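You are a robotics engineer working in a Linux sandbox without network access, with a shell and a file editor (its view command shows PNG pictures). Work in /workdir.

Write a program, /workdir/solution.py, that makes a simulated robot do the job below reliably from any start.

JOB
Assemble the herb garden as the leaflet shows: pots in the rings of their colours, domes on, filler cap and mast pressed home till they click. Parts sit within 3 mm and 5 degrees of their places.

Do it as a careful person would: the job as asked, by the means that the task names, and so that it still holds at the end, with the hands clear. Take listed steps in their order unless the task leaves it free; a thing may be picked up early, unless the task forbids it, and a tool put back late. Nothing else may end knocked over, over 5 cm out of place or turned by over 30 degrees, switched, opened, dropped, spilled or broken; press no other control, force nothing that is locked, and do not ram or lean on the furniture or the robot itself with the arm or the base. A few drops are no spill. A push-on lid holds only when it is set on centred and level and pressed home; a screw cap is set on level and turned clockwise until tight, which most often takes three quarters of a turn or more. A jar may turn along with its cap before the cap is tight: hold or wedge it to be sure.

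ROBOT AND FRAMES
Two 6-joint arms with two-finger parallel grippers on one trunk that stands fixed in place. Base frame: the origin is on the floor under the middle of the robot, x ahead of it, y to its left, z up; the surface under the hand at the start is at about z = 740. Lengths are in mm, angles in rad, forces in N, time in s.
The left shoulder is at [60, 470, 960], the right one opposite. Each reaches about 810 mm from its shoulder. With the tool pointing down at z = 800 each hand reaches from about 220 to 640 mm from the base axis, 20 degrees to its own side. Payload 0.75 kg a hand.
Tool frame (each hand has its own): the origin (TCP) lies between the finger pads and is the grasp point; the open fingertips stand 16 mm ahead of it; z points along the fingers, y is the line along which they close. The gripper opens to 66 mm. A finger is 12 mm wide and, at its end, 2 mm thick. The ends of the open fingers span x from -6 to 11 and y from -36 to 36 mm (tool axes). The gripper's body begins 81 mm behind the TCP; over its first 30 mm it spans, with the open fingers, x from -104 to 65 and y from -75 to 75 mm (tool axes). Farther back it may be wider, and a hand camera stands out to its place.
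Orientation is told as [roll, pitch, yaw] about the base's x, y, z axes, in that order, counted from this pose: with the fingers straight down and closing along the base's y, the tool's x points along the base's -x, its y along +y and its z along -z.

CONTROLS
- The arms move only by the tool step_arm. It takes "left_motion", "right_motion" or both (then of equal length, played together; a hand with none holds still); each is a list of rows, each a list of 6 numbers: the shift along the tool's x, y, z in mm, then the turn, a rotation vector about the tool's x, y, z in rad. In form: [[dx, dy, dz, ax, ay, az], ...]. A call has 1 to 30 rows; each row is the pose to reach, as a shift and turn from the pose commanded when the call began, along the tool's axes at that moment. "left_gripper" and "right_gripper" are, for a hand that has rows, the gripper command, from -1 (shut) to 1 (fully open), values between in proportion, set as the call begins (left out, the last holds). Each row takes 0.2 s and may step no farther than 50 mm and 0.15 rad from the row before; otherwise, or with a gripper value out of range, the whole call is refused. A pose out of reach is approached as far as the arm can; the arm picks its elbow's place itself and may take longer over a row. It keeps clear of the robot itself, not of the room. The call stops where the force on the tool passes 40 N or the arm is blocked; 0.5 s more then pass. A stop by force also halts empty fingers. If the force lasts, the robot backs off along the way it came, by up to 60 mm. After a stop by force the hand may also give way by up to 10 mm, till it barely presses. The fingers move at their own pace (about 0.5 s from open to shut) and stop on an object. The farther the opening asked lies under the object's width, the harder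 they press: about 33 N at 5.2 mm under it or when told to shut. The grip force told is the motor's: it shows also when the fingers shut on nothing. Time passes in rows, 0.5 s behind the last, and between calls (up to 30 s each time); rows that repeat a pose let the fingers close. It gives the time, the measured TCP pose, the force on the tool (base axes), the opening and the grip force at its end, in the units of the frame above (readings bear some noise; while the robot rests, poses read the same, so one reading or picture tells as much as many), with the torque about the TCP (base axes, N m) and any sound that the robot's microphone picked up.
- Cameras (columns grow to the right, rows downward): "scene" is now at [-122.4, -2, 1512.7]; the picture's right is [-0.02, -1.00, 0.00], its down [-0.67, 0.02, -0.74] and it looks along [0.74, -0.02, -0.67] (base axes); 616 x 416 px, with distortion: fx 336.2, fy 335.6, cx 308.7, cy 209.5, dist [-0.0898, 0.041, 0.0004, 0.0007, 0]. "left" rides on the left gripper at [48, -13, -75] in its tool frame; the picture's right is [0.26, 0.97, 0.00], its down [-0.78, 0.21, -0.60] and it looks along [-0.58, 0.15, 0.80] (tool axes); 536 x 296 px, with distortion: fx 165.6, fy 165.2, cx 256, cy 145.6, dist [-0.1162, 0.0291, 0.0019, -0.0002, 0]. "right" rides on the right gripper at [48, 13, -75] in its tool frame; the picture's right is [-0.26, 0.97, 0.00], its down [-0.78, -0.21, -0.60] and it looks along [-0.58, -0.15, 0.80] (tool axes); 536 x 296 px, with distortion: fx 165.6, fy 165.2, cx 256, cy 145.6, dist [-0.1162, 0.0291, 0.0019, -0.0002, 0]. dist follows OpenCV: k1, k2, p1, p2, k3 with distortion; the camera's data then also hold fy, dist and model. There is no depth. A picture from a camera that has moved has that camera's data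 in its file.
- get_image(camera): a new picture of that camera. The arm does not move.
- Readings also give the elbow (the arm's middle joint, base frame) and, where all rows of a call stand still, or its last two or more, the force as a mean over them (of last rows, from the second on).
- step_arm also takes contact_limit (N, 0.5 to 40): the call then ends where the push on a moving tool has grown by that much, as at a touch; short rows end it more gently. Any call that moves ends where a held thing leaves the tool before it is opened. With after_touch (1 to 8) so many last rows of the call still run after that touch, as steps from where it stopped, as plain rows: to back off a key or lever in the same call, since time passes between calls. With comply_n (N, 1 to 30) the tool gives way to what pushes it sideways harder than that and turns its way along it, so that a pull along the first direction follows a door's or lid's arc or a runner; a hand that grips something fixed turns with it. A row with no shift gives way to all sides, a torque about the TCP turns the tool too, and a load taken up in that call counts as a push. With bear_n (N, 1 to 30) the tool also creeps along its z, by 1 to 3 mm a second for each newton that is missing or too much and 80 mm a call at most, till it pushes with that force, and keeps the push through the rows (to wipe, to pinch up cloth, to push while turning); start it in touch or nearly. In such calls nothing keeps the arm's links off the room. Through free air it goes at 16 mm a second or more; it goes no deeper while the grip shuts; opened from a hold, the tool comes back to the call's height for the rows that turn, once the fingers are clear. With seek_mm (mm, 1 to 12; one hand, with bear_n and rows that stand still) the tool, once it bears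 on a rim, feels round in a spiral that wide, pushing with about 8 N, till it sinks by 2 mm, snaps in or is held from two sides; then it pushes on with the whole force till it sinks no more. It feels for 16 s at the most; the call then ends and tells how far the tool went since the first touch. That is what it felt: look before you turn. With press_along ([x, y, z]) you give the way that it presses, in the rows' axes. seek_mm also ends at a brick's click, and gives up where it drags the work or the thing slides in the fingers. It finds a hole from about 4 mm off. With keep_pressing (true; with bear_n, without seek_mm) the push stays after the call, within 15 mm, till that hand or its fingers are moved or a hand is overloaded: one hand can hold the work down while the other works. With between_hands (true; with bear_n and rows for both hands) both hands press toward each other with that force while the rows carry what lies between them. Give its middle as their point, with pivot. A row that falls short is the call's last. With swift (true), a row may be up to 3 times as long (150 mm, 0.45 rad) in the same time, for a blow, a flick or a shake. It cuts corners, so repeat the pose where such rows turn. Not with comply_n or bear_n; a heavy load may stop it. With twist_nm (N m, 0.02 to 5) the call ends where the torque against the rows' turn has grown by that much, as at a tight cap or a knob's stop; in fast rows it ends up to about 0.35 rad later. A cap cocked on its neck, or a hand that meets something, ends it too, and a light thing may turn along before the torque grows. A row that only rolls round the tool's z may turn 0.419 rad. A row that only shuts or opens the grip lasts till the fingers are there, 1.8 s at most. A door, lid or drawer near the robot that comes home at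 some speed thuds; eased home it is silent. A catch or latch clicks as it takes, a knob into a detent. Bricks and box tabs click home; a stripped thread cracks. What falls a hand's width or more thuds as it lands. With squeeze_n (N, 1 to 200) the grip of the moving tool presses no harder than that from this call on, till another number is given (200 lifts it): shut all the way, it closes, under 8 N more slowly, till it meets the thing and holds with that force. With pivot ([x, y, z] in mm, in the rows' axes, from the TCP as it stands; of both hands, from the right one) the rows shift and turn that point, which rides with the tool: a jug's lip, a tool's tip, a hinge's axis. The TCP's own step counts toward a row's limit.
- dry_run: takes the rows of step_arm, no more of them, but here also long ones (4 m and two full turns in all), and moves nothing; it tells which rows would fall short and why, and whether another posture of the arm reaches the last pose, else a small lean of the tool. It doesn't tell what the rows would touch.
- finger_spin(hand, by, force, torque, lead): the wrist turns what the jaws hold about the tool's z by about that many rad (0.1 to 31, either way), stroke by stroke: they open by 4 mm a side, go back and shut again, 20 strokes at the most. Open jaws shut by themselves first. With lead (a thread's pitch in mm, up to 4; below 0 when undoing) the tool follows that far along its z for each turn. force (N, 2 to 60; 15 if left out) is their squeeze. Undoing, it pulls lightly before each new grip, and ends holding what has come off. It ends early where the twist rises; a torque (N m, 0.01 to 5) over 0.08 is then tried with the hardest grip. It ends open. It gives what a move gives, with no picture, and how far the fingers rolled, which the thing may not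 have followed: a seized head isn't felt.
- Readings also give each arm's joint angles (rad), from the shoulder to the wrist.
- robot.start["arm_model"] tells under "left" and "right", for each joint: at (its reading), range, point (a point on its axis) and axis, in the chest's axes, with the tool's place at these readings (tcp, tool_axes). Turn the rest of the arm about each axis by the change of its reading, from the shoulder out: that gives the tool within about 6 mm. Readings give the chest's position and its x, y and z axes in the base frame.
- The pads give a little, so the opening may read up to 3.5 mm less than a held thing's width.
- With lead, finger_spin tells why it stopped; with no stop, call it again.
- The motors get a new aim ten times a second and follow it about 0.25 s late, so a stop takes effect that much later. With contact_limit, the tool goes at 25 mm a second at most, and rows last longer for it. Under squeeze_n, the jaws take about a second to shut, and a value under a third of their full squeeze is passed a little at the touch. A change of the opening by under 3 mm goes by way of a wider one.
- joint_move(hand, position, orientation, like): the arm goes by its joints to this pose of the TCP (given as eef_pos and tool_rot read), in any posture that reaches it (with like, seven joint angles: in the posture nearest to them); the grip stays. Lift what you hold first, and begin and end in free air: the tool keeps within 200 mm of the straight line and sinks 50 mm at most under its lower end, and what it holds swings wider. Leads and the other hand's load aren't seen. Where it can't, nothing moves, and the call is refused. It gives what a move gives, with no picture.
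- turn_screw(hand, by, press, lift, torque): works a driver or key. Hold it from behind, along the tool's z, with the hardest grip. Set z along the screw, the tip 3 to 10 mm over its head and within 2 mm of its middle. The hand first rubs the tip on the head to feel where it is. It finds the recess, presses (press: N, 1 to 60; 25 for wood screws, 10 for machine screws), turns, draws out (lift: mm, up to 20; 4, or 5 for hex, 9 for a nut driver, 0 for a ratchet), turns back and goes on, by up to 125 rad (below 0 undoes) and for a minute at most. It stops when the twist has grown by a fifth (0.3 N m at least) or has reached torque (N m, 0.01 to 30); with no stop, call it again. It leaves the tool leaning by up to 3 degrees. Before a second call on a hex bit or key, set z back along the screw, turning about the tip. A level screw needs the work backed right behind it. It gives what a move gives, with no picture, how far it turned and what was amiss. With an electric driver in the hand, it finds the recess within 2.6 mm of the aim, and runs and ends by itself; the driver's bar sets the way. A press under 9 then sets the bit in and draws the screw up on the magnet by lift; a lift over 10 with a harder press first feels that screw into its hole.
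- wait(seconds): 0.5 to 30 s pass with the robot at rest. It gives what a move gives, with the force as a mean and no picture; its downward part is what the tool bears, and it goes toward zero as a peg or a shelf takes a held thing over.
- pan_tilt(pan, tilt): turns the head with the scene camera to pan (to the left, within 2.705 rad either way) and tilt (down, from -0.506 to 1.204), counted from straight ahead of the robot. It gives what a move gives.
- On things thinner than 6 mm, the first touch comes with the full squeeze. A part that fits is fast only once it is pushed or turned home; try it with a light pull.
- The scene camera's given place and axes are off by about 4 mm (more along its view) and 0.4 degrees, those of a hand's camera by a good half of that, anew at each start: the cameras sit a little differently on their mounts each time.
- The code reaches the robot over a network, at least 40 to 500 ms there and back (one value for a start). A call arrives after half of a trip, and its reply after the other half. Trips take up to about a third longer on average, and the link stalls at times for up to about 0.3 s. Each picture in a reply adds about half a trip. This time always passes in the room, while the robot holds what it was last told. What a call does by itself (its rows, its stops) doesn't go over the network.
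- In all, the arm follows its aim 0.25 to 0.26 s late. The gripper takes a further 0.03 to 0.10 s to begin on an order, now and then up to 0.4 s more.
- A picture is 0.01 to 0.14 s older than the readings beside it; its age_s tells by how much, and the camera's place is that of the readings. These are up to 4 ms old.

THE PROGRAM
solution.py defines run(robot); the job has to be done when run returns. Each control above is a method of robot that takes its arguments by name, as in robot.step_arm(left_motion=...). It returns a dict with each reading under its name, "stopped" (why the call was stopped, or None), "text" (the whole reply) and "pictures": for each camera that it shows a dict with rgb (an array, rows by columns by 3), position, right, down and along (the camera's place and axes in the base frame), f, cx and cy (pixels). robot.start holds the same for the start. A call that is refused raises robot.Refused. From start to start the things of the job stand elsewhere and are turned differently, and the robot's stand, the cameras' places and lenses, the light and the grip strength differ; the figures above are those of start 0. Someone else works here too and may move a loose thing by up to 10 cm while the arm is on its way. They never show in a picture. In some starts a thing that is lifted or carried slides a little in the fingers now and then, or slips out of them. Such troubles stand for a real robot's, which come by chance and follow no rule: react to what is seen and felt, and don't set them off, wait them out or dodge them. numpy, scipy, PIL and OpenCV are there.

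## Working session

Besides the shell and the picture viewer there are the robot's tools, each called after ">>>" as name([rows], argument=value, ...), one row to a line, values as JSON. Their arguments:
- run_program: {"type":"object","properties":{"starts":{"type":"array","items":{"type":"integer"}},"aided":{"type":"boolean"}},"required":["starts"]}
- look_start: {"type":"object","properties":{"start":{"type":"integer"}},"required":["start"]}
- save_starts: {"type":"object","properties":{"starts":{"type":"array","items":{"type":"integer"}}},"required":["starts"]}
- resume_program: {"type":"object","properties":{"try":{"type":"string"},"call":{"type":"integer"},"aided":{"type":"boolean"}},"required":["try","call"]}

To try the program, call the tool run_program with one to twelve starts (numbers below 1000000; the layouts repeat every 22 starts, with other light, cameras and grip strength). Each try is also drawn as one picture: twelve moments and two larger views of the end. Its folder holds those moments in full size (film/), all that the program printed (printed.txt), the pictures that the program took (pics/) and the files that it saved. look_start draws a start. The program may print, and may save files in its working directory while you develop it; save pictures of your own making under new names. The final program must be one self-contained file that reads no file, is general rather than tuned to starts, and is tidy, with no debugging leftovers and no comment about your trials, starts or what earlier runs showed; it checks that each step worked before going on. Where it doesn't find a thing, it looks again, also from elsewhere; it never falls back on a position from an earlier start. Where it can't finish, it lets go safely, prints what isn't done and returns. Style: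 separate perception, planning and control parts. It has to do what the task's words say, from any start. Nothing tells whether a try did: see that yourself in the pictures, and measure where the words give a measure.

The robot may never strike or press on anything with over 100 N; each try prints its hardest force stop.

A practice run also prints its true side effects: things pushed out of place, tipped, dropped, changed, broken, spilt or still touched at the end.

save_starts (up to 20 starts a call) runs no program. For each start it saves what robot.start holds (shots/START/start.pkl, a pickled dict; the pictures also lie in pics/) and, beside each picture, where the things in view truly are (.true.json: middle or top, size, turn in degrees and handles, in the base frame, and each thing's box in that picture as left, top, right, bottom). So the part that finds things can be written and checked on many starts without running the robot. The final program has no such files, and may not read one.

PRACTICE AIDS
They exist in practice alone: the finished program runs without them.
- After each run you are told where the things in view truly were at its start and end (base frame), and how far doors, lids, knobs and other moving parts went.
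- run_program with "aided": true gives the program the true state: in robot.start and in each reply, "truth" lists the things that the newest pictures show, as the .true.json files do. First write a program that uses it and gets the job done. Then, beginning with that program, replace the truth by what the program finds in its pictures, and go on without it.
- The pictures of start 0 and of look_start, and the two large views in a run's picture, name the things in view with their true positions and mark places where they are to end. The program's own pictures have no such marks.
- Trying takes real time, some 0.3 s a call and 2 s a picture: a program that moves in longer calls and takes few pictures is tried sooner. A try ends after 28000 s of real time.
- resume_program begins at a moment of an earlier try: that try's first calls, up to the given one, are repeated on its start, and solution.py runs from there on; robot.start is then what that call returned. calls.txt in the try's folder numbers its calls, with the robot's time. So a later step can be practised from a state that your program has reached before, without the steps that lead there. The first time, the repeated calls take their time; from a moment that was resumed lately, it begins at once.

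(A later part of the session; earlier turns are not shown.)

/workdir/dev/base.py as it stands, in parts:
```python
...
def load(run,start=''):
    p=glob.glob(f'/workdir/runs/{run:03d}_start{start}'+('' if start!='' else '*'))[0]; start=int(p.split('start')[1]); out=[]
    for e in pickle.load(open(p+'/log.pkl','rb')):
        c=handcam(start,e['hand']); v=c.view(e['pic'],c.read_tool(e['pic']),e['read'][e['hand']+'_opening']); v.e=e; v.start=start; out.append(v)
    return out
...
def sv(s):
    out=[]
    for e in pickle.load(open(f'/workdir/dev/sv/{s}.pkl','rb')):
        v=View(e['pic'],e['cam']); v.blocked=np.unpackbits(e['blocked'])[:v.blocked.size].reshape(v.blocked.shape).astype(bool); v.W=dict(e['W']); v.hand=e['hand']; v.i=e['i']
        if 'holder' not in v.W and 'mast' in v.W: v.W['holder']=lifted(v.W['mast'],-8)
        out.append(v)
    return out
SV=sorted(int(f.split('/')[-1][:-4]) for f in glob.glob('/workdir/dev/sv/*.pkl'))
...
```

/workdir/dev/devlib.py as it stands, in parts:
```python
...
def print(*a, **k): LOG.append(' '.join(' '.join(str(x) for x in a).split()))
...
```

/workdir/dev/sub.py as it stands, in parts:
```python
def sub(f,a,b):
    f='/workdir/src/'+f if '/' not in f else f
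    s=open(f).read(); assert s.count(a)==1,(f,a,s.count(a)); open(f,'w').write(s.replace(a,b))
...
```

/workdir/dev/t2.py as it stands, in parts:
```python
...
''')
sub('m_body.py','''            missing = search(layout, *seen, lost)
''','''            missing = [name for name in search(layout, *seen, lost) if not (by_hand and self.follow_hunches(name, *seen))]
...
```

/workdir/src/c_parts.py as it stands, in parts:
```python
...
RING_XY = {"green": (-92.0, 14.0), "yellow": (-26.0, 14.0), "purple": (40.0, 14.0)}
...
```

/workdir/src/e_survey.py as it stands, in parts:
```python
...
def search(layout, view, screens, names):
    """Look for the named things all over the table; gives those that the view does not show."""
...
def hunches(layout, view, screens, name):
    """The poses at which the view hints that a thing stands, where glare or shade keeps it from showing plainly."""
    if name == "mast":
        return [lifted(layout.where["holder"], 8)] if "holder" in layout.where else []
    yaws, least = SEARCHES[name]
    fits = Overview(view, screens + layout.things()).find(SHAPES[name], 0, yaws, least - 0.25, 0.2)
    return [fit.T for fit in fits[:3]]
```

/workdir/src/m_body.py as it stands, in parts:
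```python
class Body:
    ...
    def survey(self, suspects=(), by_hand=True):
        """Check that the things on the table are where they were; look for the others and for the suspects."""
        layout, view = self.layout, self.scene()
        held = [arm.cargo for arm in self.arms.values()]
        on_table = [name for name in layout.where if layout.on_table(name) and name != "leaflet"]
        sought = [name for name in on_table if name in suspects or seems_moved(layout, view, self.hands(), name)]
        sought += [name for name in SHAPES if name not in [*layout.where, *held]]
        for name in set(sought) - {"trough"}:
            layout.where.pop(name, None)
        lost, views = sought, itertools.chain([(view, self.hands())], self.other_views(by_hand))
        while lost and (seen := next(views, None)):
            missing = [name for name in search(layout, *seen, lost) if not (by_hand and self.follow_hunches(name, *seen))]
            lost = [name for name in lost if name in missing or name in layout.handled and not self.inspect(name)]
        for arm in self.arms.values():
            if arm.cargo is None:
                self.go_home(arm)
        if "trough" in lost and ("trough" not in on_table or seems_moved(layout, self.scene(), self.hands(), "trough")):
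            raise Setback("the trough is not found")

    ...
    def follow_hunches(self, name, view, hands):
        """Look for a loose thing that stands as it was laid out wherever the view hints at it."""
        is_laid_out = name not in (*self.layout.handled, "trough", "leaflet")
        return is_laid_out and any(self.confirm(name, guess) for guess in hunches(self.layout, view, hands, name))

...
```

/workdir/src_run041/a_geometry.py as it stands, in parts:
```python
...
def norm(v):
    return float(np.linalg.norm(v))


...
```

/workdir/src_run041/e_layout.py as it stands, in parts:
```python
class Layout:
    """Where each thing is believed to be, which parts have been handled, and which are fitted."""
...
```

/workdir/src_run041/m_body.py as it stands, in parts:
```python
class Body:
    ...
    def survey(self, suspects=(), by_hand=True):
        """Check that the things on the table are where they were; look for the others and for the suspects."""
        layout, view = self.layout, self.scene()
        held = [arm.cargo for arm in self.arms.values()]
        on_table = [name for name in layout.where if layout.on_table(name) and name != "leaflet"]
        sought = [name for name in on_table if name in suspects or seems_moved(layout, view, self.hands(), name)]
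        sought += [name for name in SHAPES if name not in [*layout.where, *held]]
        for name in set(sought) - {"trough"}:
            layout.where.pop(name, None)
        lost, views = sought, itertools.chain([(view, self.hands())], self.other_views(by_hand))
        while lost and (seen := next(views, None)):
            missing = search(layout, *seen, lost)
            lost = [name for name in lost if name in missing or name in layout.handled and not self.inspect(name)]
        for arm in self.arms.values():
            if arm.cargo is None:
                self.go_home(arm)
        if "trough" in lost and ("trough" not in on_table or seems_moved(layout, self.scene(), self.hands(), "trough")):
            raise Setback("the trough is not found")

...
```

```bash
cd /workdir; cat src/e_layout.py src/p_job.py; cat dev/base.py dev/sv_lay.py dev/fall_eval.py dev/res.sh dev/build.sh
```

```text
class Layout:
    """Where each thing is believed to be, which parts have been handled, and which are fitted."""

    TOOL_SLACK = slack_of(2.0, 2.0, 0.7, 0.7)
    PLAY = slack_of(0.7, 0.3, 0.3, 0.3)

    def __init__(self):
        self.where = {}
        self.handled = set()
        self.fitted = []

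    def things(self, *without):
        return [(SHAPES[name], T) for name, T in self.where.items() if name not in without]

    def seat(self, name):
        return self.where[PARTS[name].base] @ PARTS[name].seat

    def on_table(self, name):
        return name in self.where and SHAPES[name].lowest(self.where[name]) < TABLE_Z + 9

    def put(self, name, T):
        """Note a thing's pose; the fitted parts move with the trough."""
        if name == "trough":
            for rider in self.fitted:
                self.where[rider] = T @ inv(self.where[name]) @ self.where[rider]
        self.where[name] = T

    def correct(self, name, T):
        """Take over a sighting's place and heading; the thing rests as it did."""
        self.put(name, slid(self.where[name], T))

    def expected(self, view, name, doubt):
        return Fit(view.tool, self.TOOL_SLACK).carrying(inv(view.tool) @ self.where[name],
                                                        slack_of(doubt, 0.1, 0.1, doubt / 3))

    def fit(self, view, name, prior, screens=()):
        view.screens = self.things(name) + list(screens)
        return locate([view], SHAPES[name], prior)

    def sight(self, view, name, doubt=2.0, screens=()):
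        """Find a thing in a hand's picture, with the help of what it sits on; doubt is in mm.

        Gives None where the picture should show the thing plainly and does not.
        """
        base = self.sight(view, PARTS[name].base, doubt, screens) if name in self.fitted else None
        prior = base.carrying(PARTS[name].seat, self.PLAY) if base else self.expected(view, name, doubt)
        fit = self.fit(view, name, prior, screens)
        if fit.support > (0.33 if base or tilt_of(fit.T) > 45 * DEG else 0.45) and fit.count > 20:
            return fit
        is_hidden = len(Outline(view, SHAPES[name], prior.T)) < 70
        return prior if is_hidden and (base or name not in self.fitted) else None

    def track(self, view, name, anchor, slack, loose, screens=(), sags=(0,)):
        """Find a part within the slack of an anchor pose, or within the loose slack if it has tipped, slid or sagged.

        The anchor has a slack of its own and takes its share of what the picture shows.
        Gives the part's pose with its slack against the anchor, and the anchor's pose; or None.
        """
        fit = self.fit(view, name, anchor.loosened(slack), screens)
        if fit.support < 0.8:
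            reach = anchor.loosened(loose).slack
            wide = [self.fit(view, name, Fit(lifted(anchor.T, -sag), reach), screens) for sag in sags]
            best = max(wide, key=Fit.weight)
            if best.support > fit.support + 0.1 and best.weight() > 1.35 * fit.weight():
                fit, slack = self.fit(view, name, Fit(best.T, reach), screens), loose
        if fit.support < 0.35 or fit.count < 15:
            return None
        own = slack @ slack.T
        total = own + anchor.slack @ anchor.slack.T
        share, moved = own @ inv(total), twist_between(anchor.T, fit.T)
        remaining = own - share @ (total - fit.slack @ fit.slack.T) @ share.T
        return Fit(fit.T, np.linalg.cholesky(remaining), fit.support), nudged(anchor.T, moved - share @ moved)


def slip_slack(tool, held):
    """How a held part may shift between the flat pads: along them, and about the line they close on."""
    spread = np.kron(np.eye(2), tool[:3, :3]) @ np.diag([4, 0.3, 4, 0.4 * DEG, 7 * DEG, 0.4 * DEG])
    return Fit(tool @ pose(PINCH), spread).carrying(pose(-PINCH) @ held, slack_of(1.5, 1.5, 1.0, 1.0)).slack


def squared(held, grip):
    """A gripped part's pose in the tool once the pads have centred it and lined it up."""
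    pinch = held @ grip @ pose(PINCH)
    return pose(pinch[:3, 3] * (1, 0, 1), turn_between(pinch[:3, 1], Y) @ pinch[:3, :3]) @ inv(grip @ pose(PINCH))


class Job:
    """The steps of the assembly, each tried anew after a setback."""

    ATTEMPTS = 6

    def __init__(self, robot):
        self.body = Body(robot)
        self.link, self.arms, self.layout = self.body.link, self.body.arms, self.body.layout

    # ---- taking a part

    def close_in(self, arm, name, grip, spare=24):
        """Bring the fingers round a thing with some spare opening, steering by the hand's camera; gives its pose."""
        opening = min(grip_width(SHAPES[name], grip) + spare, 66)
        self.body.travel(arm, backed(self.layout.where[name] @ grip, 70), opening=opening)
        lies, doubt = self.layout.where[name], 7.0
        for distance in (22, 0, 0, 0, 0):
            fit = self.layout.sight(arm.look(), name, doubt)
            if fit and fit.count:
                lies = fit.T
                self.layout.correct(name, lies)
            elif distance or tilt_of(lies) < 45 * DEG:  # a tipped part may not show up from very near
                raise Setback(f"the {name} is not where it was")
            goal, doubt = backed(lies @ grip, distance), 1.5
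            if arm.miss(goal) < 2.2 or arm.in_touch:
                break
            arm.steer(goal, step=15)
        if arm.in_touch:
            arm.glide(lifted(arm.tool, 2))
        return lies

    def read_holder(self, arm):
        """The mast's own faces do not show how it is turned; its holder does."""
        self.body.face(arm, apply(self.layout.where["holder"], 20 * Z), 220, 0, 25)
        fit = self.layout.sight(arm.look(), "holder", 15)
        if fit is None:
            raise Setback("the mast's holder is not where it was")
        self.layout.correct("holder", fit.T)
        self.layout.put("mast", lifted(self.layout.where["holder"], 8))

    def take(self, name):
        """Grip the part and lift it; tells whether it can be fitted from that grip."""
        part, arm, where = PARTS[name], self.arms[PARTS[name].hand], self.layout.where
        if name not in where:
            raise Setback(f"the {name} is not found")
        if name == "mast" and "holder" in where and norm((where[name] - lifted(where["holder"], 8))[:3, 3]) < 20:
            self.read_holder(arm)
        seat, room = self.layout.seat(name), self.body.room(arm, name)
        cost, grip = best_grip(part, where[name], seat, room)
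        plan = (grip, grip) if cost < np.inf else Regrasp(part, seat, room).next_grip(where[name])
        if plan is None:
            raise Setback(f"no way to hold the {name}")
        approach, grip = plan
        lies = self.close_in(arm, name, approach)
        held = squared(inv(arm.tool) @ lies, grip)
        self.layout.handled.add(name)
        arm.grip(0)
        if abs(arm.opening + 0.5 - grip_width(part.shape, grip)) > 5:
            raise Setback(f"the fingers did not close on the {name}")
        del where[name]
        arm.cargo, arm.held, arm.span = name, held, arm.opening
        if part.clicks:
            self.link.catch = "open"
        self.body.lift_clear(arm, part.shape.lowest(lies) + 45)
        return cost < np.inf

    def put_down(self, arm):
        """Set the held part on a clear spot of the table, where it is best taken anew."""
        self.body.check_hold(arm)
        name, plan = arm.cargo, Regrasp(PARTS[arm.cargo], self.layout.seat(arm.cargo), self.body.room(arm))
        place, tool = plan.next_place(arm.tool, arm.held)
        self.body.travel(arm, lifted(tool, 25))
        arm.steer(lifted(tool, 6), step=8)
        arm.glide(lifted(tool, -3), step=3)
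        self.let_go(arm)
        self.layout.put(name, place)

    def take_to_fit(self, name):
        for _ in range(REGRASPS + 1):
            if self.take(name):
                return
            self.put_down(self.arms[PARTS[name].hand])
        raise Setback(f"no good grip on the {name}")

    # ---- fitting a part

    def carry_over(self, arm):
        """Bring the held part above its seat; a big one stops higher up first, in case it has slid."""
        part, seat = PARTS[arm.cargo], self.layout.seat(arm.cargo)
        arm.held = arm.held @ inv(best_turn(part, seat, arm.held, self.body.room(arm))[1])
        above = lifted(seat, part.entry + HOVER)
        if part.watch:
            self.body.travel(arm, drawn_in(arm.side, lifted(above, 25) @ inv(arm.held), REACH - 10))
            self.body.check_hold(arm)
        self.body.travel(arm, above @ inv(arm.held))

    def clicked(self, name):
        return PARTS[name].clicks and self.link.catch == "shut"

    def let_go(self, arm):
        """Leave the held part where it is; one that has clicked home is fitted."""
        name, arm.cargo = arm.cargo, None
        self.layout.where[name] = arm.tool @ arm.held
        if self.clicked(name):
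            self.layout.where[name] = self.layout.seat(name)
            self.layout.fitted.append(name)
        arm.release()

    def seen_offset(self, name, eye):
        """How a part that should be on its seat lies there, or None where it is not seen."""
        part, view, hand = PARTS[name], eye.look(), self.body.hands(eye)
        base = self.layout.sight(view, part.base, 3.0, hand)
        found = base and self.layout.track(view, name, base.carrying(part.seat, 0.2 * self.layout.PLAY),
                                           slack_of(1.5, 1.5, 1.5, 1.5), slack_of(4, 4, 6, 4), hand)
        return inv(found[1]) @ found[0].T if found and found[0].support > 0.55 else None

    def check_seated(self, name, eye, turns=(None, -25, 25)):
        """Whether a view shows the part in its place; the turn None is the view from where the eye is."""
        seat = self.layout.where[name] = self.layout.seat(name)
        for turn in turns:
            if turn:
                self.body.face(eye, apply(seat, 20 * Z), 190, turn, 30)
            offset = self.seen_offset(name, eye)
            if offset is not None and norm(offset[:3, 3]) < 3.5 and tilt_of(offset) < 4 * DEG:
                self.layout.fitted.append(name)
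                return True
        if offset is None:
            del self.layout.where[name]
        else:
            self.layout.where[name] = seat @ offset
        return False

    def fit_part(self, name):
        arm = self.arms[PARTS[name].hand]
        if arm.cargo is None:
            may_be_in = name in self.layout.handled and not self.layout.on_table(name)
            if may_be_in and self.check_seated(name, arm, (-25, 25)):
                return
            self.take_to_fit(name)
        self.carry_over(arm)
        fitting = Fitting(self.body, arm)
        fitting.seat_part()
        self.let_go(arm)
        if name not in self.layout.fitted and not self.check_seated(name, fitting.eye):
            raise Setback(f"the {name} does not sit right")

    def press_top(self, name):
        """Press a fitted part home with the shut fingertips, which cannot pull the catch open again."""
        arm, lies = self.arms["right"], self.layout.where[name]
        top = Z * SHAPES[name].bounds[1][2]
        cost, tool = best_touch(arm.side, apply(lies, top + 6 * Z), self.body.room(arm))
        if cost == np.inf:
            raise Setback(f"no way to press the {name}")
        lies = self.close_in(arm, name, inv(lies) @ tool, spare=0)
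        over = arm.tool
        arm.press(apply(over, FINGERTIP)[2] - apply(lies, top)[2], 16)
        arm.glide(over, backed(over, 40), step=12)
        if self.link.catch == "open":
            raise Setback(f"no click under the {name}")

    # ---- the trough

    def close_in_on_wall(self, arm, x, places):
        """Bring the fingers round the trough's end wall at x, in a way that suits all its places."""
        room = self.body.room(arm, "trough")

        def cost(grip):
            return sum(taking_effort(arm.side, place @ grip, room, 34) for place in places)

        grips = [grip for y in (-25, -40, -10) for grip in grips_at((x, y, 61), (15, 25, 35, 45), np.pi / 2)]
        self.close_in(arm, "trough", easiest(grips, cost)[1])

    def draw_trough_near(self):
        """Draw the trough to where both arms reach all of it."""
        start, arms = self.layout.where["trough"], self.arms.values()
        goal = best_trough_place(start, self.layout.things("trough", *self.layout.fitted))
        if goal is start:
            return
        for arm, x in zip(arms, (-133.5, 133.5)):
            self.close_in_on_wall(arm, x, (start, goal))
        for arm in arms:
            arm.grip(0)
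        start = self.layout.where["trough"]
        way = straight(start, goal, 8)
        pull = 8 * unit((goal - start)[:3, 3])
        holds = {arm: inv(start) @ arm.tool for arm in arms}
        paths = {arm: follow(arm.side, arm.q, [T @ hold for T in way], 0.0) for arm, hold in holds.items()}
        if None in paths.values():
            raise Setback("the arms cannot draw the trough that way")
        play({arm: arm.rows(path, pull) for arm, path in paths.items()})
        play({arm: arm.rows([arm.q]) for arm in arms})
        ends = [arm.tool @ inv(hold) for arm, hold in holds.items()]
        self.layout.put("trough", levelled(sum(ends) / 2, TABLE_Z))
        for arm in arms:
            arm.grip(30)
        for arm in arms:
            arm.glide(backed(arm.tool, 70), step=15)
        fit = self.layout.sight(self.arms["right"].look(), "trough", 5)
        if fit is None:
            raise Setback("the trough did not follow the hands")
        self.layout.correct("trough", fit.T)

    # ---- setbacks

    def back_off(self, arm):
        """Take a hand out of touch, with what it holds unless that is fast in its seat."""
        if norm((arm.tool - arm.home)[:3, 3]) < 40:
            return
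        if arm.cargo is None:
            return arm.release()
        self.body.check_hold(arm)
        clear = self.layout.seat(arm.cargo)[2, 3] + PARTS[arm.cargo].entry + 16
        if self.clicked(arm.cargo) or not self.body.lift_clear(arm, clear):
            self.let_go(arm)

    def renew_grip(self, arm, anyway):
        """Put a held part down if it cannot be fitted as it is held, or anyway."""
        if arm.cargo:
            cost, _ = best_turn(PARTS[arm.cargo], self.layout.seat(arm.cargo), arm.held, self.body.room(arm))
            if anyway or cost == np.inf:
                self.put_down(arm)

    def recover(self, regrip):
        """Take both hands out of the way after a setback; with regrip, empty them too."""
        moves = (lambda arm: self.link("wait", seconds=0.5), Arm.feel_cargo, self.back_off,
                 lambda arm: self.renew_grip(arm, regrip), self.body.go_home)
        for move, arm in itertools.product(moves, self.arms.values()):
            try:
                move(arm)
            except SETBACKS as setback:
                print(f"While backing off: {setback}")

    def attempt(self, title, step):
        """Try a step until it works; tells whether it did."""
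        for attempt in range(1, self.ATTEMPTS + 1):
            try:
                self.body.survey(("trough", "holder", title) if attempt > 1 else (), title != "calibration")
                step()
                for arm in self.arms.values():
                    self.body.go_home(arm)
                return True
            except SETBACKS as setback:
                print(f"{title}, attempt {attempt}: {setback}")
                self.recover(regrip=attempt in (3, self.ATTEMPTS))
                if title in self.layout.fitted:
                    return True
        return False

    def steps(self):
        """The titles and actions in their order. The mast's catch may spring open unheard while a hand is on it."""
        steps = [("calibration", self.body.calibrate)]
        for name in PARTS:
            steps.append((name, partial(self.fit_part, name)))
            if name == "float":
                steps.append(("drawing the trough near", self.draw_trough_near))
            if name in ("cap", "mast", "lamp"):
                steps.append((f"pressing {name}", partial(self.press_top, name)))
        return steps

    def assemble(self):
        for arm in self.arms.values():
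            arm.park()
        undone = [title for title, _ in itertools.dropwhile(lambda step: self.attempt(*step), self.steps())]
        print("Not done: " + ", ".join(undone) if undone else "The herb garden is assembled.")
import sys,glob,pickle,json
for f in sorted(glob.glob('/workdir/src/[a-y]_*.py')): exec(compile(open(f).read(),f,'exec'))
np.set_printoptions(precision=2,suppress=True,linewidth=200)
def draw(view,items,scale=3,crop=True,rot180=False,pad=15,size=None):
    im=cv2.resize(view.rgb.astype(np.uint8),None,fx=scale,fy=scale,interpolation=cv2.INTER_CUBIC)[:,:,::-1].copy()
    allp=[]
    for shape,T in items:
        o=Outline(view,shape,T)
        if not len(o): continue
        d,c=o.match(1.5)
        for p,dd,cc in zip(o.pixels,d,c):
            cv2.circle(im,tuple(np.rint((p+0.5)*scale-0.5).astype(int)),1,(0,255,0) if cc>0.15 and abs(dd)<0.9 else (0,0,255),-1)
        allp.append(o.pixels)
    if crop and allp:
        a=np.vstack(allp); lo=((a.min(0)-pad).clip(0)*scale).astype(int); hi=((a.max(0)+pad)*scale).astype(int)
        im=im[lo[1]:hi[1],lo[0]:hi[0]]
    if rot180: im=im[::-1,::-1].copy()
    return im
def montage(ims,cols,out='/workdir/m.png',cell=(400,300),labels=None):
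    w,h=cell; M=np.zeros((h*((len(ims)+cols-1)//cols),w*cols,3),np.uint8)
    for k,i in enumerate(ims):
        s=min(w/i.shape[1],h/i.shape[0]); i=cv2.resize(i,(max(1,int(i.shape[1]*s)),max(1,int(i.shape[0]*s))),interpolation=cv2.INTER_AREA if s<1 else cv2.INTER_LINEAR)
        if labels: cv2.putText(i,str(labels[k]),(2,12),0,0.45,(0,255,255),1)
        M[k//cols*h:k//cols*h+i.shape[0],k%cols*w:k%cols*w+i.shape[1]]=i
    cv2.imwrite(out,M)
def wrap(angle, period=2 * np.pi): return (angle + period / 2) % period - period / 2
R0=np.diag([-1.,1,-1])
def rotm(rpy): return Rotation.from_euler('xyz',rpy).as_matrix()@R0
_cams={}
def handcam(start,h):
    if (start,h) not in _cams:
        d=pickle.load(open(f'/workdir/shots/{start}/start.pkl','rb'))
        _cams[start,h]=HandCamera(d['pictures'][h],pose(d[h+'_eef_pos'],rotm(d[h+'_tool_rot'])),d[h+'_opening'])
    return _cams[start,h]
def load(run,start=''):
    p=glob.glob(f'/workdir/runs/{run:03d}_start{start}'+('' if start!='' else '*'))[0]; start=int(p.split('start')[1]); out=[]
    for e in pickle.load(open(p+'/log.pkl','rb')):
        c=handcam(start,e['hand']); v=c.view(e['pic'],c.read_tool(e['pic']),e['read'][e['hand']+'_opening']); v.e=e; v.start=start; out.append(v)
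    return out
def things(start):
    T={}
    for c in ['scene','left','right']:
        for t in json.load(open(f'/workdir/shots/{start}/pics/000_{c}.true.json'))['things']: T[(t['name'],tuple(t['centre']))]=t
    return list(T.values())
OFF={'herb trough':(0,-18.5),'grow lamp':(0,39.5)}
def tpose(t):
    T=upright(t['centre'][0],t['centre'][1],t['foot_top_z'][0],t['yaw']*DEG)
    return T@pose((*OFF.get(t['name'],(0,0)),0))
def true(start,name,i=0): return tpose([t for t in things(start) if t['name']==name][i])
NAMES = {'herb trough': 'trough', 'pot deck': 'deck', 'grow lamp': 'lamp', 'lamp mast': 'mast', 'mast holder': 'holder', 'float gauge': 'float', 'filler cap': 'cap', 'basil pot': 'green pot', 'thyme pot': 'yellow pot', 'sage pot': 'purple pot', 'seedling dome': 'dome'}
def tposes(truth):
    out={}; k=0
    for t in truth or []:
        n=NAMES.get(t['name'])
        if n is None: continue
        if n=='dome': n=list(RING_XY)[k]+' dome'; k+=1
        out[n]=tpose(t)
    return out
def deg(t): return np.r_[t[:3],t[3:]/DEG]
def views(run,start,only=None):
    L=pickle.load(open(f'/workdir/runs/{run:03d}_start{start}/log.pkl','rb')); out=[]; cams={}
    for k,e in enumerate(L['views']):
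        if only is not None and k not in only: out.append(None); continue
        if e['hand']=='scene': v=View(e['pic'])
        else:
            h=e['hand']
            if h not in cams:
                c=HandCamera.__new__(HandCamera); c.mount=e['mount']; w=View(e['pic'],pose(rotation=rot(X*np.pi))); c.size=w.rgb.shape[1::-1]
                px=np.stack(np.meshgrid(*(np.arange(0.5,n,2) for n in c.size)),-1); c.rays=apply(c.mount@w.camera,w.on_plane(px,-200)); c.masks={}; cams[h]=c
            v=cams[h].view(e['pic'],e['tool'],e['opening'])
        v.e=e; v.tag=e['tag']; v.hand=e['hand']; v.W=tposes(e['truth']); v.start=start; out.append(v)
    return out
def crop(v,p,r,scale=4):
    c=v.project(np.array(p,float)); k=max(8,int(r*v.focal[0]/norm(v.eye-p))); x,y=np.rint(c).astype(int)
    im=np.pad(v.rgb.astype(np.uint8),((400,400),(400,400),(0,0)))[np.clip(y,-200,500)+400-k:np.clip(y,-200,500)+400+k,np.clip(x,-200,700)+400-k:np.clip(x,-200,700)+400+k,::-1]
    im=cv2.resize(im,None,fx=scale,fy=scale,interpolation=cv2.INTER_CUBIC)
    return im if v.hand=='scene' else im[::-1,::-1].copy()
def state(run,start,step):
    d=pickle.load(open(f'/workdir/runs/{run:03d}_start{start}/state_{step.replace(" ","_")}.pkl','rb')); job=Job.__new__(Job); b=job.body=Body.__new__(Body); job.layout=b.layout=Layout(); job.layout.__dict__.update(d['layout']); job.arms=b.arms={}; b.__dict__.update(d.get('body',{}))
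    for s in d['arms']:
        a=job.arms[s]=Arm.__new__(Arm); a.__dict__.update(d['arms'][s])
    return job
def pic(run,start,name):
    p=f'/workdir/runs/{run:03d}_start{start}/pics/{name}'; d=json.load(open(p+'.json')); d['rgb']=cv2.imread(p+'.png')[:,:,::-1].copy(); return d
def sv(s):
    out=[]
    for e in pickle.load(open(f'/workdir/dev/sv/{s}.pkl','rb')):
        v=View(e['pic'],e['cam']); v.blocked=np.unpackbits(e['blocked'])[:v.blocked.size].reshape(v.blocked.shape).astype(bool); v.W=dict(e['W']); v.hand=e['hand']; v.i=e['i']
        if 'holder' not in v.W and 'mast' in v.W: v.W['holder']=lifted(v.W['mast'],-8)
        out.append(v)
    return out
SV=sorted(int(f.split('/')[-1][:-4]) for f in glob.glob('/workdir/dev/sv/*.pkl'))
SUN=[1070,1036,1174,518,1035,1114,1192,1123,1090,377,374]
from base import *
out={}
for s in SV:
    v=sv(s)[0]; L=Layout(); search(L,v,[],[n for n in SHAPES if 'dome' not in n]); out[s]=L.where
    bad=[n for n in v.W if 'dome' not in n and (n not in L.where or norm((L.where[n]-v.W[n])[:2,3])>22)]
    if bad or 'leaflet' not in L.where: print(s,bad,'leaflet' in L.where)
pickle.dump(out,open('sv_lay.pkl','wb'))
from base import *
import time
D=pickle.load(open('falls.pkl','rb')); cams={}
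def mk(e,c):
    if e['hand']=='scene': return View(e['pic'],View.camera_of(e['pic'])@c['mount'])
    k=(c['run'],e['hand'])
    if k not in cams:
        h=HandCamera.__new__(HandCamera); h.mount=e['mount']; w=View(e['pic'],pose(rotation=rot(X*np.pi))); h.size=w.rgb.shape[1::-1]
        px=np.stack(np.meshgrid(*(np.arange(0.5,n,2) for n in h.size)),-1); h.rays=apply(h.mount@w.camera,w.on_plane(px,-200)); h.masks={}; cams[k]=h
    return cams[k].view(e['pic'],e['tool'],e['opening'])
def lay(c):
    L=Layout(); L.where={k:v for k,v in c['where'].items() if k!=c['name']}; L.fitted=list(c['fitted']); L.handled={c['name']}; return L
if __name__=='__main__':
  bad=0
  for n,c in enumerate(D):
    if sys.argv[1:] and not any(a in c['name'] for a in sys.argv[1:]): continue
    s='%2d %s %-11s true %3d'%(n,c['run'][-3:],c['name'],c['tilt']); name=c['name']; flag=False
    for k in ('scene','hand'):
        L=lay(c); t=time.time(); miss=search(L,mk(c[k],c),[],[name]); t=time.time()-t
        if miss: s+=' | %s MISSING'%k; flag=True; continue
        T=L.where[name]; e=norm((SHAPES[name].middle(T)-c['centre'])[:2]); wrong=abs(tilt_of(T)/DEG-c['tilt'])>12 or e>22; flag|=wrong
        s+=' | %s tilt %3.0f dir %4.0f err %2.0f %.1fs%s'%(k,tilt_of(T)/DEG,np.arctan2(T[1,2],T[0,2])/DEG*(20<tilt_of(T)/DEG<160),e,t,' WRONG'*int(wrong))
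    if not miss:
        d=7
        for e in c['later'][:3]:
            f=L.sight(mk(e,c),name,d); d=1.5
            if f is None: s+=' LOST'; flag=True; break
            L.correct(name,f.T); s+=' %.2f'%f.support
    bad+=flag
    if flag or sys.argv[1:]: print(s,flush=True)
  print('bad',bad)
#!/bin/bash
# res.sh [RUNDIR step [nsteps]] : builds the dev solution, with resume if given
cd /workdir/dev
if [ -n "$1" ]; then echo "RESUME = ('$1', '$2', ${3:-99})" > cfg.py; grep "== $2:" ../runs/$1/log.txt; else echo "RESUME = None" > cfg.py; fi
./build.sh devlib.py cfg.py
#!/bin/bash
# build.sh [dev files...] -> solution.py
cd /workdir; cat src/[a-z]_*.py > solution.py
for f in "$@"; do cat dev/$f >> solution.py; done
python -m py_compile solution.py && wc -l solution.py
```

```bash
cd /workdir/dev; cat sub.py; python - <<'E'
from sub import sub
sub('m_body.py','''            missing = [name for name in search(layout, *seen, lost) if not (by_hand and self.follow_hunches(name, *seen))]
''','''            missing = search(layout, *seen, lost)
            missing = [name for name in missing if not (by_hand and self.follow_hunches(name, *seen))]
''')
E
cat > sv_dome.py <<'E'
from base import *
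lay=pickle.load(open('sv_lay.pkl','rb'))
names=[c+' dome' for c in RING_XY]
for s in (list(map(int,sys.argv[1:])) or SV):
    v=sv(s)[0]; L=Layout(); L.where=dict(lay[s])
    W=[T for n,T in v.W.items() if 'dome' in n]
    miss=search(L,v,[],names)
    err=[min(norm((L.where[n]-T)[:2,3]) for T in W) for n in names if n in L.where]
    if miss or max(err)>22:
        h=hunches(L,v,[],names[0])
        print(s,len(W),'found err',np.round(err),'hunches',[round(min(norm((H-T)[:2,3]) for T in W)) for H in h],flush=True)
E
nproc; (time python sv_lay.py; python sv_dome.py) > o1.txt 2>&1 & python fall_eval.py > o2.txt 2>&1; wait; cat o1.txt o2.txt
```

```text
def sub(f,a,b):
    f='/workdir/src/'+f if '/' not in f else f
    s=open(f).read(); assert s.count(a)==1,(f,a,s.count(a)); open(f,'w').write(s.replace(a,b))
def between(f,a,b,new):
    """replace from the start of a up to (not including) b; b=None: to the end"""
    f='/workdir/src/'+f if '/' not in f else f
    s=open(f).read(); assert s.count(a)==1,(f,a,s.count(a)); i=s.index(a); j=len(s) if b is None else s.index(b,i+1); open(f,'w').write(s[:i]+new+s[j:])
2
370 ['mast', 'holder'] True
381 ['deck', 'lamp'] True
384 ['cap'] True
506 ['holder'] True
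507 ['mast', 'holder'] True
1070 ['mast', 'holder'] True
1114 ['lamp'] True
1123 ['mast', 'holder'] True

real	5m23.015s
user	5m21.210s
sys	0m0.342s
377 3 found err [3.] hunches [3, 4]
381 3 found err [14. 16.] hunches [17]
403 3 found err [2.] hunches [4, 3]
404 3 found err [14. 13.] hunches [15]
407 3 found err [9. 9.] hunches [10]
505 3 found err [5. 5.] hunches [7]
518 3 found err [9.] hunches [8, 7, 723]
1035 3 found err [] hunches [17, 14, 16]
1036 3 found err [8.] hunches [9, 9, 626]
1070 3 found err [2.] hunches [653, 555, 679]
1090 3 found err [] hunches [7, 7, 10]
1114 3 found err [4.] hunches [9, 6, 573]
1174 3 found err [8. 7.] hunches [11, 180, 266]
 7 387 yellow pot  true  80 | scene MISSING | hand tilt  80 dir  -88 err  2 5.0s 0.78 0.79 0.79
14 389 cap         true 180 | scene tilt   0 dir    0 err  5 2.4s WRONG | hand tilt 180 dir   -0 err  7 2.7s 0.85 0.85 0.72
18 389 mast        true   0 | scene MISSING | hand MISSING
21 390 yellow dome true 180 | scene tilt  90 dir  -15 err 23 4.0s WRONG | hand tilt 180 dir   -0 err  4 5.3s
22 390 purple dome true 180 | scene MISSING | hand tilt 180 dir   -0 err  3 4.3s
32 392 green dome  true   0 | scene MISSING | hand tilt   0 dir    0 err  5 4.0s 0.82 0.82 0.76
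42 394 cap         true  86 | scene tilt  90 dir -150 err  4 1.3s | hand MISSING
51 396 green pot   true  80 | scene MISSING | hand tilt  80 dir   74 err  5 2.2s 0.80 0.74 0.70
57 397 cap         true 180 | scene tilt   0 dir    0 err  3 1.3s WRONG | hand tilt 180 dir   -0 err  7 1.4s 0.83 0.75 0.66
62 398 cap         true 180 | scene tilt   0 dir    0 err  4 1.1s WRONG | hand tilt 180 dir   -0 err  7 1.5s 0.86 0.82 0.72
bad 10
```

```bash
cd /workdir/dev; ./res.sh
```

```text
2512 solution.py
```

>>> run_program(starts=[1070,1036,1174,518,1035,1114,1090,1123], aided=true)

```text
start 1070: the program ran to its end; ended at 747 s after 495 calls; force stops 0; side effects: none; picture: runs/053_start1070/film.png
truly, at the start (base frame, mm): herb trough middle [542.0, -12.0, 776.0], turned -101.0 degrees; float gauge middle [425.0, -214.0, 781.0], turned -66.0 degrees; pot deck middle [539.0, 337.0, 755.0], turned -93.0 degrees; basil pot middle [386.0, -418.0, 777.0], turned -68.0 degrees; seedling dome middle [491.0, -440.0, 761.0], turned -91.0 degrees; thyme pot middle [541.0, -230.0, 777.0], turned -78.0 degrees; seedling dome middle [645.0, -335.0, 761.0], turned -81.0 degrees; sage pot middle [343.0, -225.0, 777.0], turned -71.0 degrees; seedling dome middle [636.0, -404.0, 761.0], turned -92.0 degrees; grow lamp middle [737.0, 289.0, 755.0], turned -58.0 degrees; filler cap middle [464.0, -292.0, 748.0], turned -83.0 degrees; lamp mast middle [628.0, -253.0, 863.0], turned -85.0 degrees; mast holder middle [628.0, -253.0, 760.0], turned -85.0 degrees
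truly, at the end (base frame, mm): herb trough middle [385.0, -13.0, 776.0], turned -108.0 degrees; float gauge middle [363.0, -115.0, 791.0], turned -38.0 degrees; pot deck middle [368.0, -6.0, 817.0], turned -108.0 degrees; basil pot middle [411.0, 76.0, 799.0], turned 46.0 degrees; seedling dome middle [410.0, 76.0, 834.0], turned 11.0 degrees; thyme pot middle [389.0, 13.0, 799.0], turned -52.0 degrees; seedling dome middle [368.0, -50.0, 834.0], turned -69.0 degrees; sage pot middle [369.0, -49.0, 799.0], turned -60.0 degrees; seedling dome middle [389.0, 13.0, 834.0], turned -65.0 degrees; grow lamp middle [413.0, -23.0, 976.0], turned -107.0 degrees; filler cap middle [310.0, -97.0, 817.0], turned -55.0 degrees; lamp mast middle [451.0, -34.0, 877.0], turned -17.0 degrees; mast holder middle [626.0, -253.0, 760.0], turned -86.0 degrees
yellow dome, attempt 1: no way to hold the yellow dome
The herb garden is assembled.

start 1036: the program ran to its end; ended at 1056 s after 564 calls; force stops 0; side effects: none; picture: runs/053_start1036/film.png
truly, at the start (base frame, mm): herb trough middle [554.0, -40.0, 776.0], turned -98.0 degrees; float gauge middle [399.0, -166.0, 781.0], turned -75.0 degrees; pot deck middle [471.0, 287.0, 755.0], turned -86.0 degrees; basil pot middle [349.0, -330.0, 777.0], turned -96.0 degrees; seedling dome middle [539.0, -436.0, 761.0], turned -66.0 degrees; thyme pot middle [550.0, -269.0, 777.0], turned -87.0 degrees; seedling dome middle [641.0, -344.0, 761.0], turned -107.0 degrees; sage pot middle [468.0, -301.0, 777.0], turned -97.0 degrees; seedling dome middle [624.0, -476.0, 761.0], turned -109.0 degrees; grow lamp middle [696.0, 271.0, 755.0], turned -59.0 degrees; filler cap middle [424.0, -383.0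, 748.0], turned -55.0 degrees; lamp mast middle [635.0, -245.0, 863.0], turned -90.0 degrees
truly, at the end (base frame, mm): herb trough middle [381.0, -12.0, 776.0], turned -102.0 degrees; float gauge middle [371.0, -116.0, 791.0], turned -57.0 degrees; pot deck middle [362.0, -9.0, 817.0], turned -102.0 degrees; basil pot middle [395.0, 78.0, 799.0], turned 14.0 degrees; seedling dome middle [366.0, -51.0, 834.0], turned -17.0 degrees; thyme pot middle [380.0, 14.0, 799.0], turned -46.0 degrees; seedling dome middle [380.0, 14.0, 834.0], turned -59.0 degrees; sage pot middle [367.0, -51.0, 799.0], turned -66.0 degrees; seedling dome middle [394.0, 77.0, 834.0], turned -46.0 degrees; grow lamp middle [410.0, -18.0, 976.0], turned -102.0 degrees; filler cap middle [313.0, -105.0, 817.0], turned -9.0 degrees; lamp mast middle [449.0, -26.0, 877.0], turned -12.0 degrees
purple dome, attempt 1: the purple dome is not where it was
The herb garden is assembled.

start 1174: the program ran to its end; ended at 620 s after 423 calls; force stops 0; side effects: none; picture: runs/053_start1174/film.png
truly, at the start (base frame, mm): herb trough middle [558.0, -15.0, 776.0], turned -90.0 degrees; float gauge middle [339.0, -120.0, 781.0], turned -52.0 degrees; pot deck middle [447.0, 306.0, 755.0], turned -110.0 degrees; basil pot middle [376.0, -350.0, 777.0], turned -108.0 degrees; seedling dome middle [487.0, -435.0, 761.0], turned -83.0 degrees; thyme pot middle [543.0, -229.0, 777.0], turned -118.0 degrees; seedling dome middle [646.0, -339.0, 761.0], turned -103.0 degrees; sage pot middle [332.0, -198.0, 777.0], turned -93.0 degrees; seedling dome middle [635.0, -424.0, 761.0], turned -70.0 degrees; grow lamp middle [681.0, 274.0, 755.0], turned -60.0 degrees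; filler cap middle [427.0, -250.0, 748.0], turned -66.0 degrees; lamp mast middle [642.0, -244.0, 863.0], turned -92.0 degrees; mast holder middle [642.0, -244.0, 760.0], turned -92.0 degrees; leaflet middle [833.0, -195.0, 873.0], turned -99.0 degrees
truly, at the end (base frame, mm): herb trough middle [382.0, -15.0, 776.0], turned -102.0 degrees; float gauge middle [371.0, -119.0, 791.0], turned -93.0 degrees; pot deck middle [364.0, -11.0, 817.0], turned -102.0 degrees; basil pot middle [397.0, 76.0, 799.0], turned -132.0 degrees; seedling dome middle [396.0, 76.0, 834.0], turned 24.0 degrees; thyme pot middle [383.0, 11.0, 799.0], turned -68.0 degrees; seedling dome middle [368.0, -53.0, 834.0], turned -71.0 degrees; sage pot middle [368.0, -53.0, 799.0], turned -105.0 degrees; seedling dome middle [381.0, 11.0, 834.0], turned -8.0 degrees; grow lamp middle [411.0, -21.0, 976.0], turned -102.0 degrees; filler cap middle [314.0, -106.0, 817.0], turned -33.0 degrees; lamp mast middle [450.0, -30.0, 877.0], turned -12.0 degrees
The herb garden is assembled.

start 518: the program ran to its end; ended at 736 s after 488 calls; force stops 0; side effects: none; picture: runs/053_start518/film.png
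truly, at the start (base frame, mm): herb trough middle [533.0, -23.0, 776.0], turned -113.0 degrees; float gauge middle [428.0, -241.0, 781.0], turned -97.0 degrees; pot deck middle [440.0, 310.0, 755.0], turned -88.0 degrees; basil pot middle [445.0, -442.0, 777.0], turned -125.0 degrees; seedling dome middle [548.0, -478.0, 761.0], turned -78.0 degrees; thyme pot middle [531.0, -237.0, 777.0], turned -100.0 degrees; seedling dome middle [619.0, -353.0, 761.0], turned -91.0 degrees; sage pot middle [358.0, -244.0, 777.0], turned -75.0 degrees; seedling dome middle [619.0, -448.0, 761.0], turned -95.0 degrees; grow lamp middle [637.0, 299.0, 755.0], turned -82.0 degrees; filler cap middle [448.0, -321.0, 748.0], turned -117.0 degrees; lamp mast middle [626.0, -264.0, 863.0], turned -80.0 degrees; mast holder middle [626.0, -264.0, 760.0], turned -80.0 degrees
truly, at the end (base frame, mm): herb trough middle [380.0, -28.0, 776.0], turned -113.0 degrees; float gauge middle [349.0, -128.0, 791.0], turned -74.0 degrees; pot deck middle [362.0, -22.0, 817.0], turned -113.0 degrees; basil pot middle [409.0, 58.0, 799.0], turned -13.0 degrees; seedling dome middle [358.0, -65.0, 834.0], turned -27.0 degrees; thyme pot middle [384.0, -3.0, 799.0], turned -63.0 degrees; seedling dome middle [383.0, -3.0, 834.0], turned -70.0 degrees; sage pot middle [358.0, -64.0, 799.0], turned -69.0 degrees; seedling dome middle [408.0, 57.0, 834.0], turned -43.0 degrees; grow lamp middle [407.0, -40.0, 976.0], turned -113.0 degrees; filler cap middle [295.0, -106.0, 817.0], turned -94.0 degrees; lamp mast middle [444.0, -55.0, 877.0], turned -23.0 degrees; mast holder middle [626.0, -264.0, 760.0], turned -80.0 degrees
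purple dome, attempt 1: the purple dome is not where it was
The herb garden is assembled.

start 1035: the program ran to its end; ended at 644 s after 425 calls; force stops 0; side effects: none; picture: runs/053_start1035/film.png
truly, at the start (base frame, mm): herb trough middle [578.0, -9.0, 776.0], turned -82.0 degrees; float gauge middle [429.0, -175.0, 781.0], turned -70.0 degrees; pot deck middle [418.0, 308.0, 755.0], turned -95.0 degrees; basil pot middle [369.0, -361.0, 777.0], turned -88.0 degrees; seedling dome middle [455.0, -408.0, 761.0], turned -126.0 degrees; thyme pot middle [561.0, -229.0, 777.0], turned -110.0 degrees; seedling dome middle [692.0, -324.0, 761.0], turned -63.0 degrees; sage pot middle [477.0, -305.0, 777.0], turned -96.0 degrees; seedling dome middle [548.0, -461.0, 761.0], turned -74.0 degrees; grow lamp middle [574.0, 283.0, 755.0], turned -84.0 degrees; filler cap middle [608.0, -333.0, 748.0], turned -74.0 degrees; lamp mast middle [672.0, -215.0, 863.0], turned -88.0 degrees; mast holder middle [672.0, -215.0, 760.0], turned -88.0 degrees
truly, at the end (base frame, mm): herb trough middle [380.0, -1.0, 776.0], turned -90.0 degrees; float gauge middle [392.0, -104.0, 791.0], turned -130.0 degrees; pot deck middle [361.0, -2.0, 817.0], turned -90.0 degrees; basil pot middle [375.0, 90.0, 799.0], turned -122.0 degrees; seedling dome middle [374.0, 24.0, 834.0], turned -81.0 degrees; thyme pot middle [375.0, 25.0, 799.0], turned -82.0 degrees; seedling dome middle [374.0, 90.0, 834.0], turned -18.0 degrees; sage pot middle [374.0, -42.0, 799.0], turned -55.0 degrees; seedling dome middle [374.0, -41.0, 834.0], turned -12.0 degrees; grow lamp middle [410.0, -1.0, 976.0], turned -90.0 degrees; filler cap middle [333.0, -106.0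, 817.0], turned -29.0 degrees; lamp mast middle [450.0, -1.0, 877.0], turned 0.0 degrees
The herb garden is assembled.

start 1114: the program ran to its end; ended at 734 s after 473 calls; force stops 0; side effects: none; picture: runs/053_start1114/film.png
truly, at the start (base frame, mm): herb trough middle [542.0, -12.0, 776.0], turned -101.0 degrees; float gauge middle [425.0, -214.0, 781.0], turned -66.0 degrees; pot deck middle [539.0, 337.0, 755.0], turned -93.0 degrees; basil pot middle [386.0, -418.0, 777.0], turned -68.0 degrees; seedling dome middle [491.0, -440.0, 761.0], turned -91.0 degrees; thyme pot middle [541.0, -230.0, 777.0], turned -78.0 degrees; seedling dome middle [645.0, -335.0, 761.0], turned -81.0 degrees; sage pot middle [343.0, -225.0, 777.0], turned -71.0 degrees; seedling dome middle [636.0, -404.0, 761.0], turned -92.0 degrees; grow lamp middle [737.0, 289.0, 755.0], turned -58.0 degrees; filler cap middle [464.0, -292.0, 748.0], turned -83.0 degrees; lamp mast middle [628.0, -253.0, 863.0], turned -85.0 degrees; mast holder middle [628.0, -253.0, 760.0], turned -85.0 degrees
truly, at the end (base frame, mm): herb trough middle [382.0, -10.0, 776.0], turned -108.0 degrees; float gauge middle [361.0, -112.0, 791.0], turned -39.0 degrees; pot deck middle [364.0, -4.0, 817.0], turned -108.0 degrees; basil pot middle [405.0, 79.0, 799.0], turned 48.0 degrees; seedling dome middle [404.0, 78.0, 834.0], turned 11.0 degrees; thyme pot middle [384.0, 16.0, 799.0], turned -55.0 degrees; seedling dome middle [383.0, 16.0, 834.0], turned -81.0 degrees; sage pot middle [364.0, -47.0, 799.0], turned -60.0 degrees; seedling dome middle [363.0, -47.0, 834.0], turned -35.0 degrees; grow lamp middle [411.0, -18.0, 976.0], turned -108.0 degrees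; filler cap middle [305.0, -95.0, 817.0], turned -56.0 degrees; lamp mast middle [448.0, -31.0, 877.0], turned -18.0 degrees; mast holder middle [628.0, -253.0, 760.0], turned -85.0 degrees
The herb garden is assembled.

start 1090: the program ran to its end; ended at 766 s after 535 calls; force stops 0; side effects: none; picture: runs/053_start1090/film.png
truly, at the start (base frame, mm): herb trough middle [533.0, -23.0, 776.0], turned -113.0 degrees; float gauge middle [428.0, -241.0, 781.0], turned -97.0 degrees; pot deck middle [440.0, 310.0, 755.0], turned -88.0 degrees; basil pot middle [445.0, -442.0, 777.0], turned -125.0 degrees; seedling dome middle [548.0, -478.0, 761.0], turned -78.0 degrees; thyme pot middle [531.0, -237.0, 777.0], turned -100.0 degrees; seedling dome middle [619.0, -353.0, 761.0], turned -91.0 degrees; sage pot middle [358.0, -244.0, 777.0], turned -75.0 degrees; seedling dome middle [619.0, -448.0, 761.0], turned -95.0 degrees; grow lamp middle [637.0, 299.0, 755.0], turned -82.0 degrees; filler cap middle [448.0, -321.0, 748.0], turned -117.0 degrees; lamp mast middle [626.0, -264.0, 863.0], turned -80.0 degrees; mast holder middle [626.0, -264.0, 760.0], turned -80.0 degrees
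truly, at the end (base frame, mm): herb trough middle [379.0, -28.0, 776.0], turned -113.0 degrees; float gauge middle [348.0, -128.0, 791.0], turned -75.0 degrees; pot deck middle [362.0, -20.0, 817.0], turned -113.0 degrees; basil pot middle [411.0, 59.0, 799.0], turned -13.0 degrees; seedling dome middle [358.0, -63.0, 834.0], turned -27.0 degrees; thyme pot middle [385.0, -1.0, 799.0], turned -82.0 degrees; seedling dome middle [385.0, -2.0, 834.0], turned -84.0 degrees; sage pot middle [359.0, -63.0, 799.0], turned -71.0 degrees; seedling dome middle [410.0, 59.0, 834.0], turned -45.0 degrees; grow lamp middle [406.0, -39.0, 976.0], turned -113.0 degrees; filler cap middle [296.0, -105.0, 817.0], turned -81.0 degrees; lamp mast middle [443.0, -55.0, 877.0], turned -23.0 degrees; mast holder middle [626.0, -264.0, 760.0], turned -80.0 degrees
The herb garden is assembled.

start 1123: the program ran to its end; ended at 586 s after 333 calls; force stops 0; side effects: none; picture: runs/053_start1123/film.png
truly, at the start (base frame, mm): herb trough middle [578.0, -9.0, 776.0], turned -82.0 degrees; float gauge middle [429.0, -175.0, 781.0], turned -70.0 degrees; pot deck middle [418.0, 308.0, 755.0], turned -95.0 degrees; basil pot middle [369.0, -361.0, 777.0], turned -88.0 degrees; seedling dome middle [455.0, -408.0, 761.0], turned -126.0 degrees; thyme pot middle [561.0, -229.0, 777.0], turned -110.0 degrees; seedling dome middle [692.0, -324.0, 761.0], turned -63.0 degrees; sage pot middle [477.0, -305.0, 777.0], turned -96.0 degrees; seedling dome middle [548.0, -461.0, 761.0], turned -74.0 degrees; grow lamp middle [574.0, 283.0, 755.0], turned -84.0 degrees; filler cap middle [608.0, -333.0, 748.0], turned -74.0 degrees; lamp mast middle [672.0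, -215.0, 863.0], turned -88.0 degrees
truly, at the end (base frame, mm): herb trough middle [378.0, 5.0, 776.0], turned -90.0 degrees; float gauge middle [390.0, -99.0, 791.0], turned -107.0 degrees; pot deck middle [360.0, 5.0, 817.0], turned -90.0 degrees; basil pot middle [642.0, -410.0, 777.0], turned -155.0 degrees; seedling dome middle [455.0, -408.0, 761.0], turned -126.0 degrees; thyme pot middle [561.0, -229.0, 777.0], turned -110.0 degrees; seedling dome middle [692.0, -324.0, 761.0], turned -63.0 degrees; sage pot middle [477.0, -305.0, 777.0], turned -96.0 degrees; seedling dome middle [548.0, -461.0, 761.0], turned -74.0 degrees; grow lamp middle [574.0, 283.0, 755.0], turned -84.0 degrees; filler cap middle [333.0, -100.0, 817.0], turned -29.0 degrees; lamp mast middle [672.0, -215.0, 863.0], turned -88.0 degrees
green pot, attempt 1: stopped in row 12 (right hand): the held thing left the tool; the commanded pose is now the measured one
green pot, attempt 2: no clear way for the right arm
green pot, attempt 3: the green pot is not where it was
green pot, attempt 4: the green pot is not where it was
green pot, attempt 5: the green pot is not where it was
green pot, attempt 6: no clear way for the right arm
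Not done: green pot, yellow pot, purple pot, green dome, yellow dome, purple dome, mast, pressing mast, lamp, pressing lamp
```

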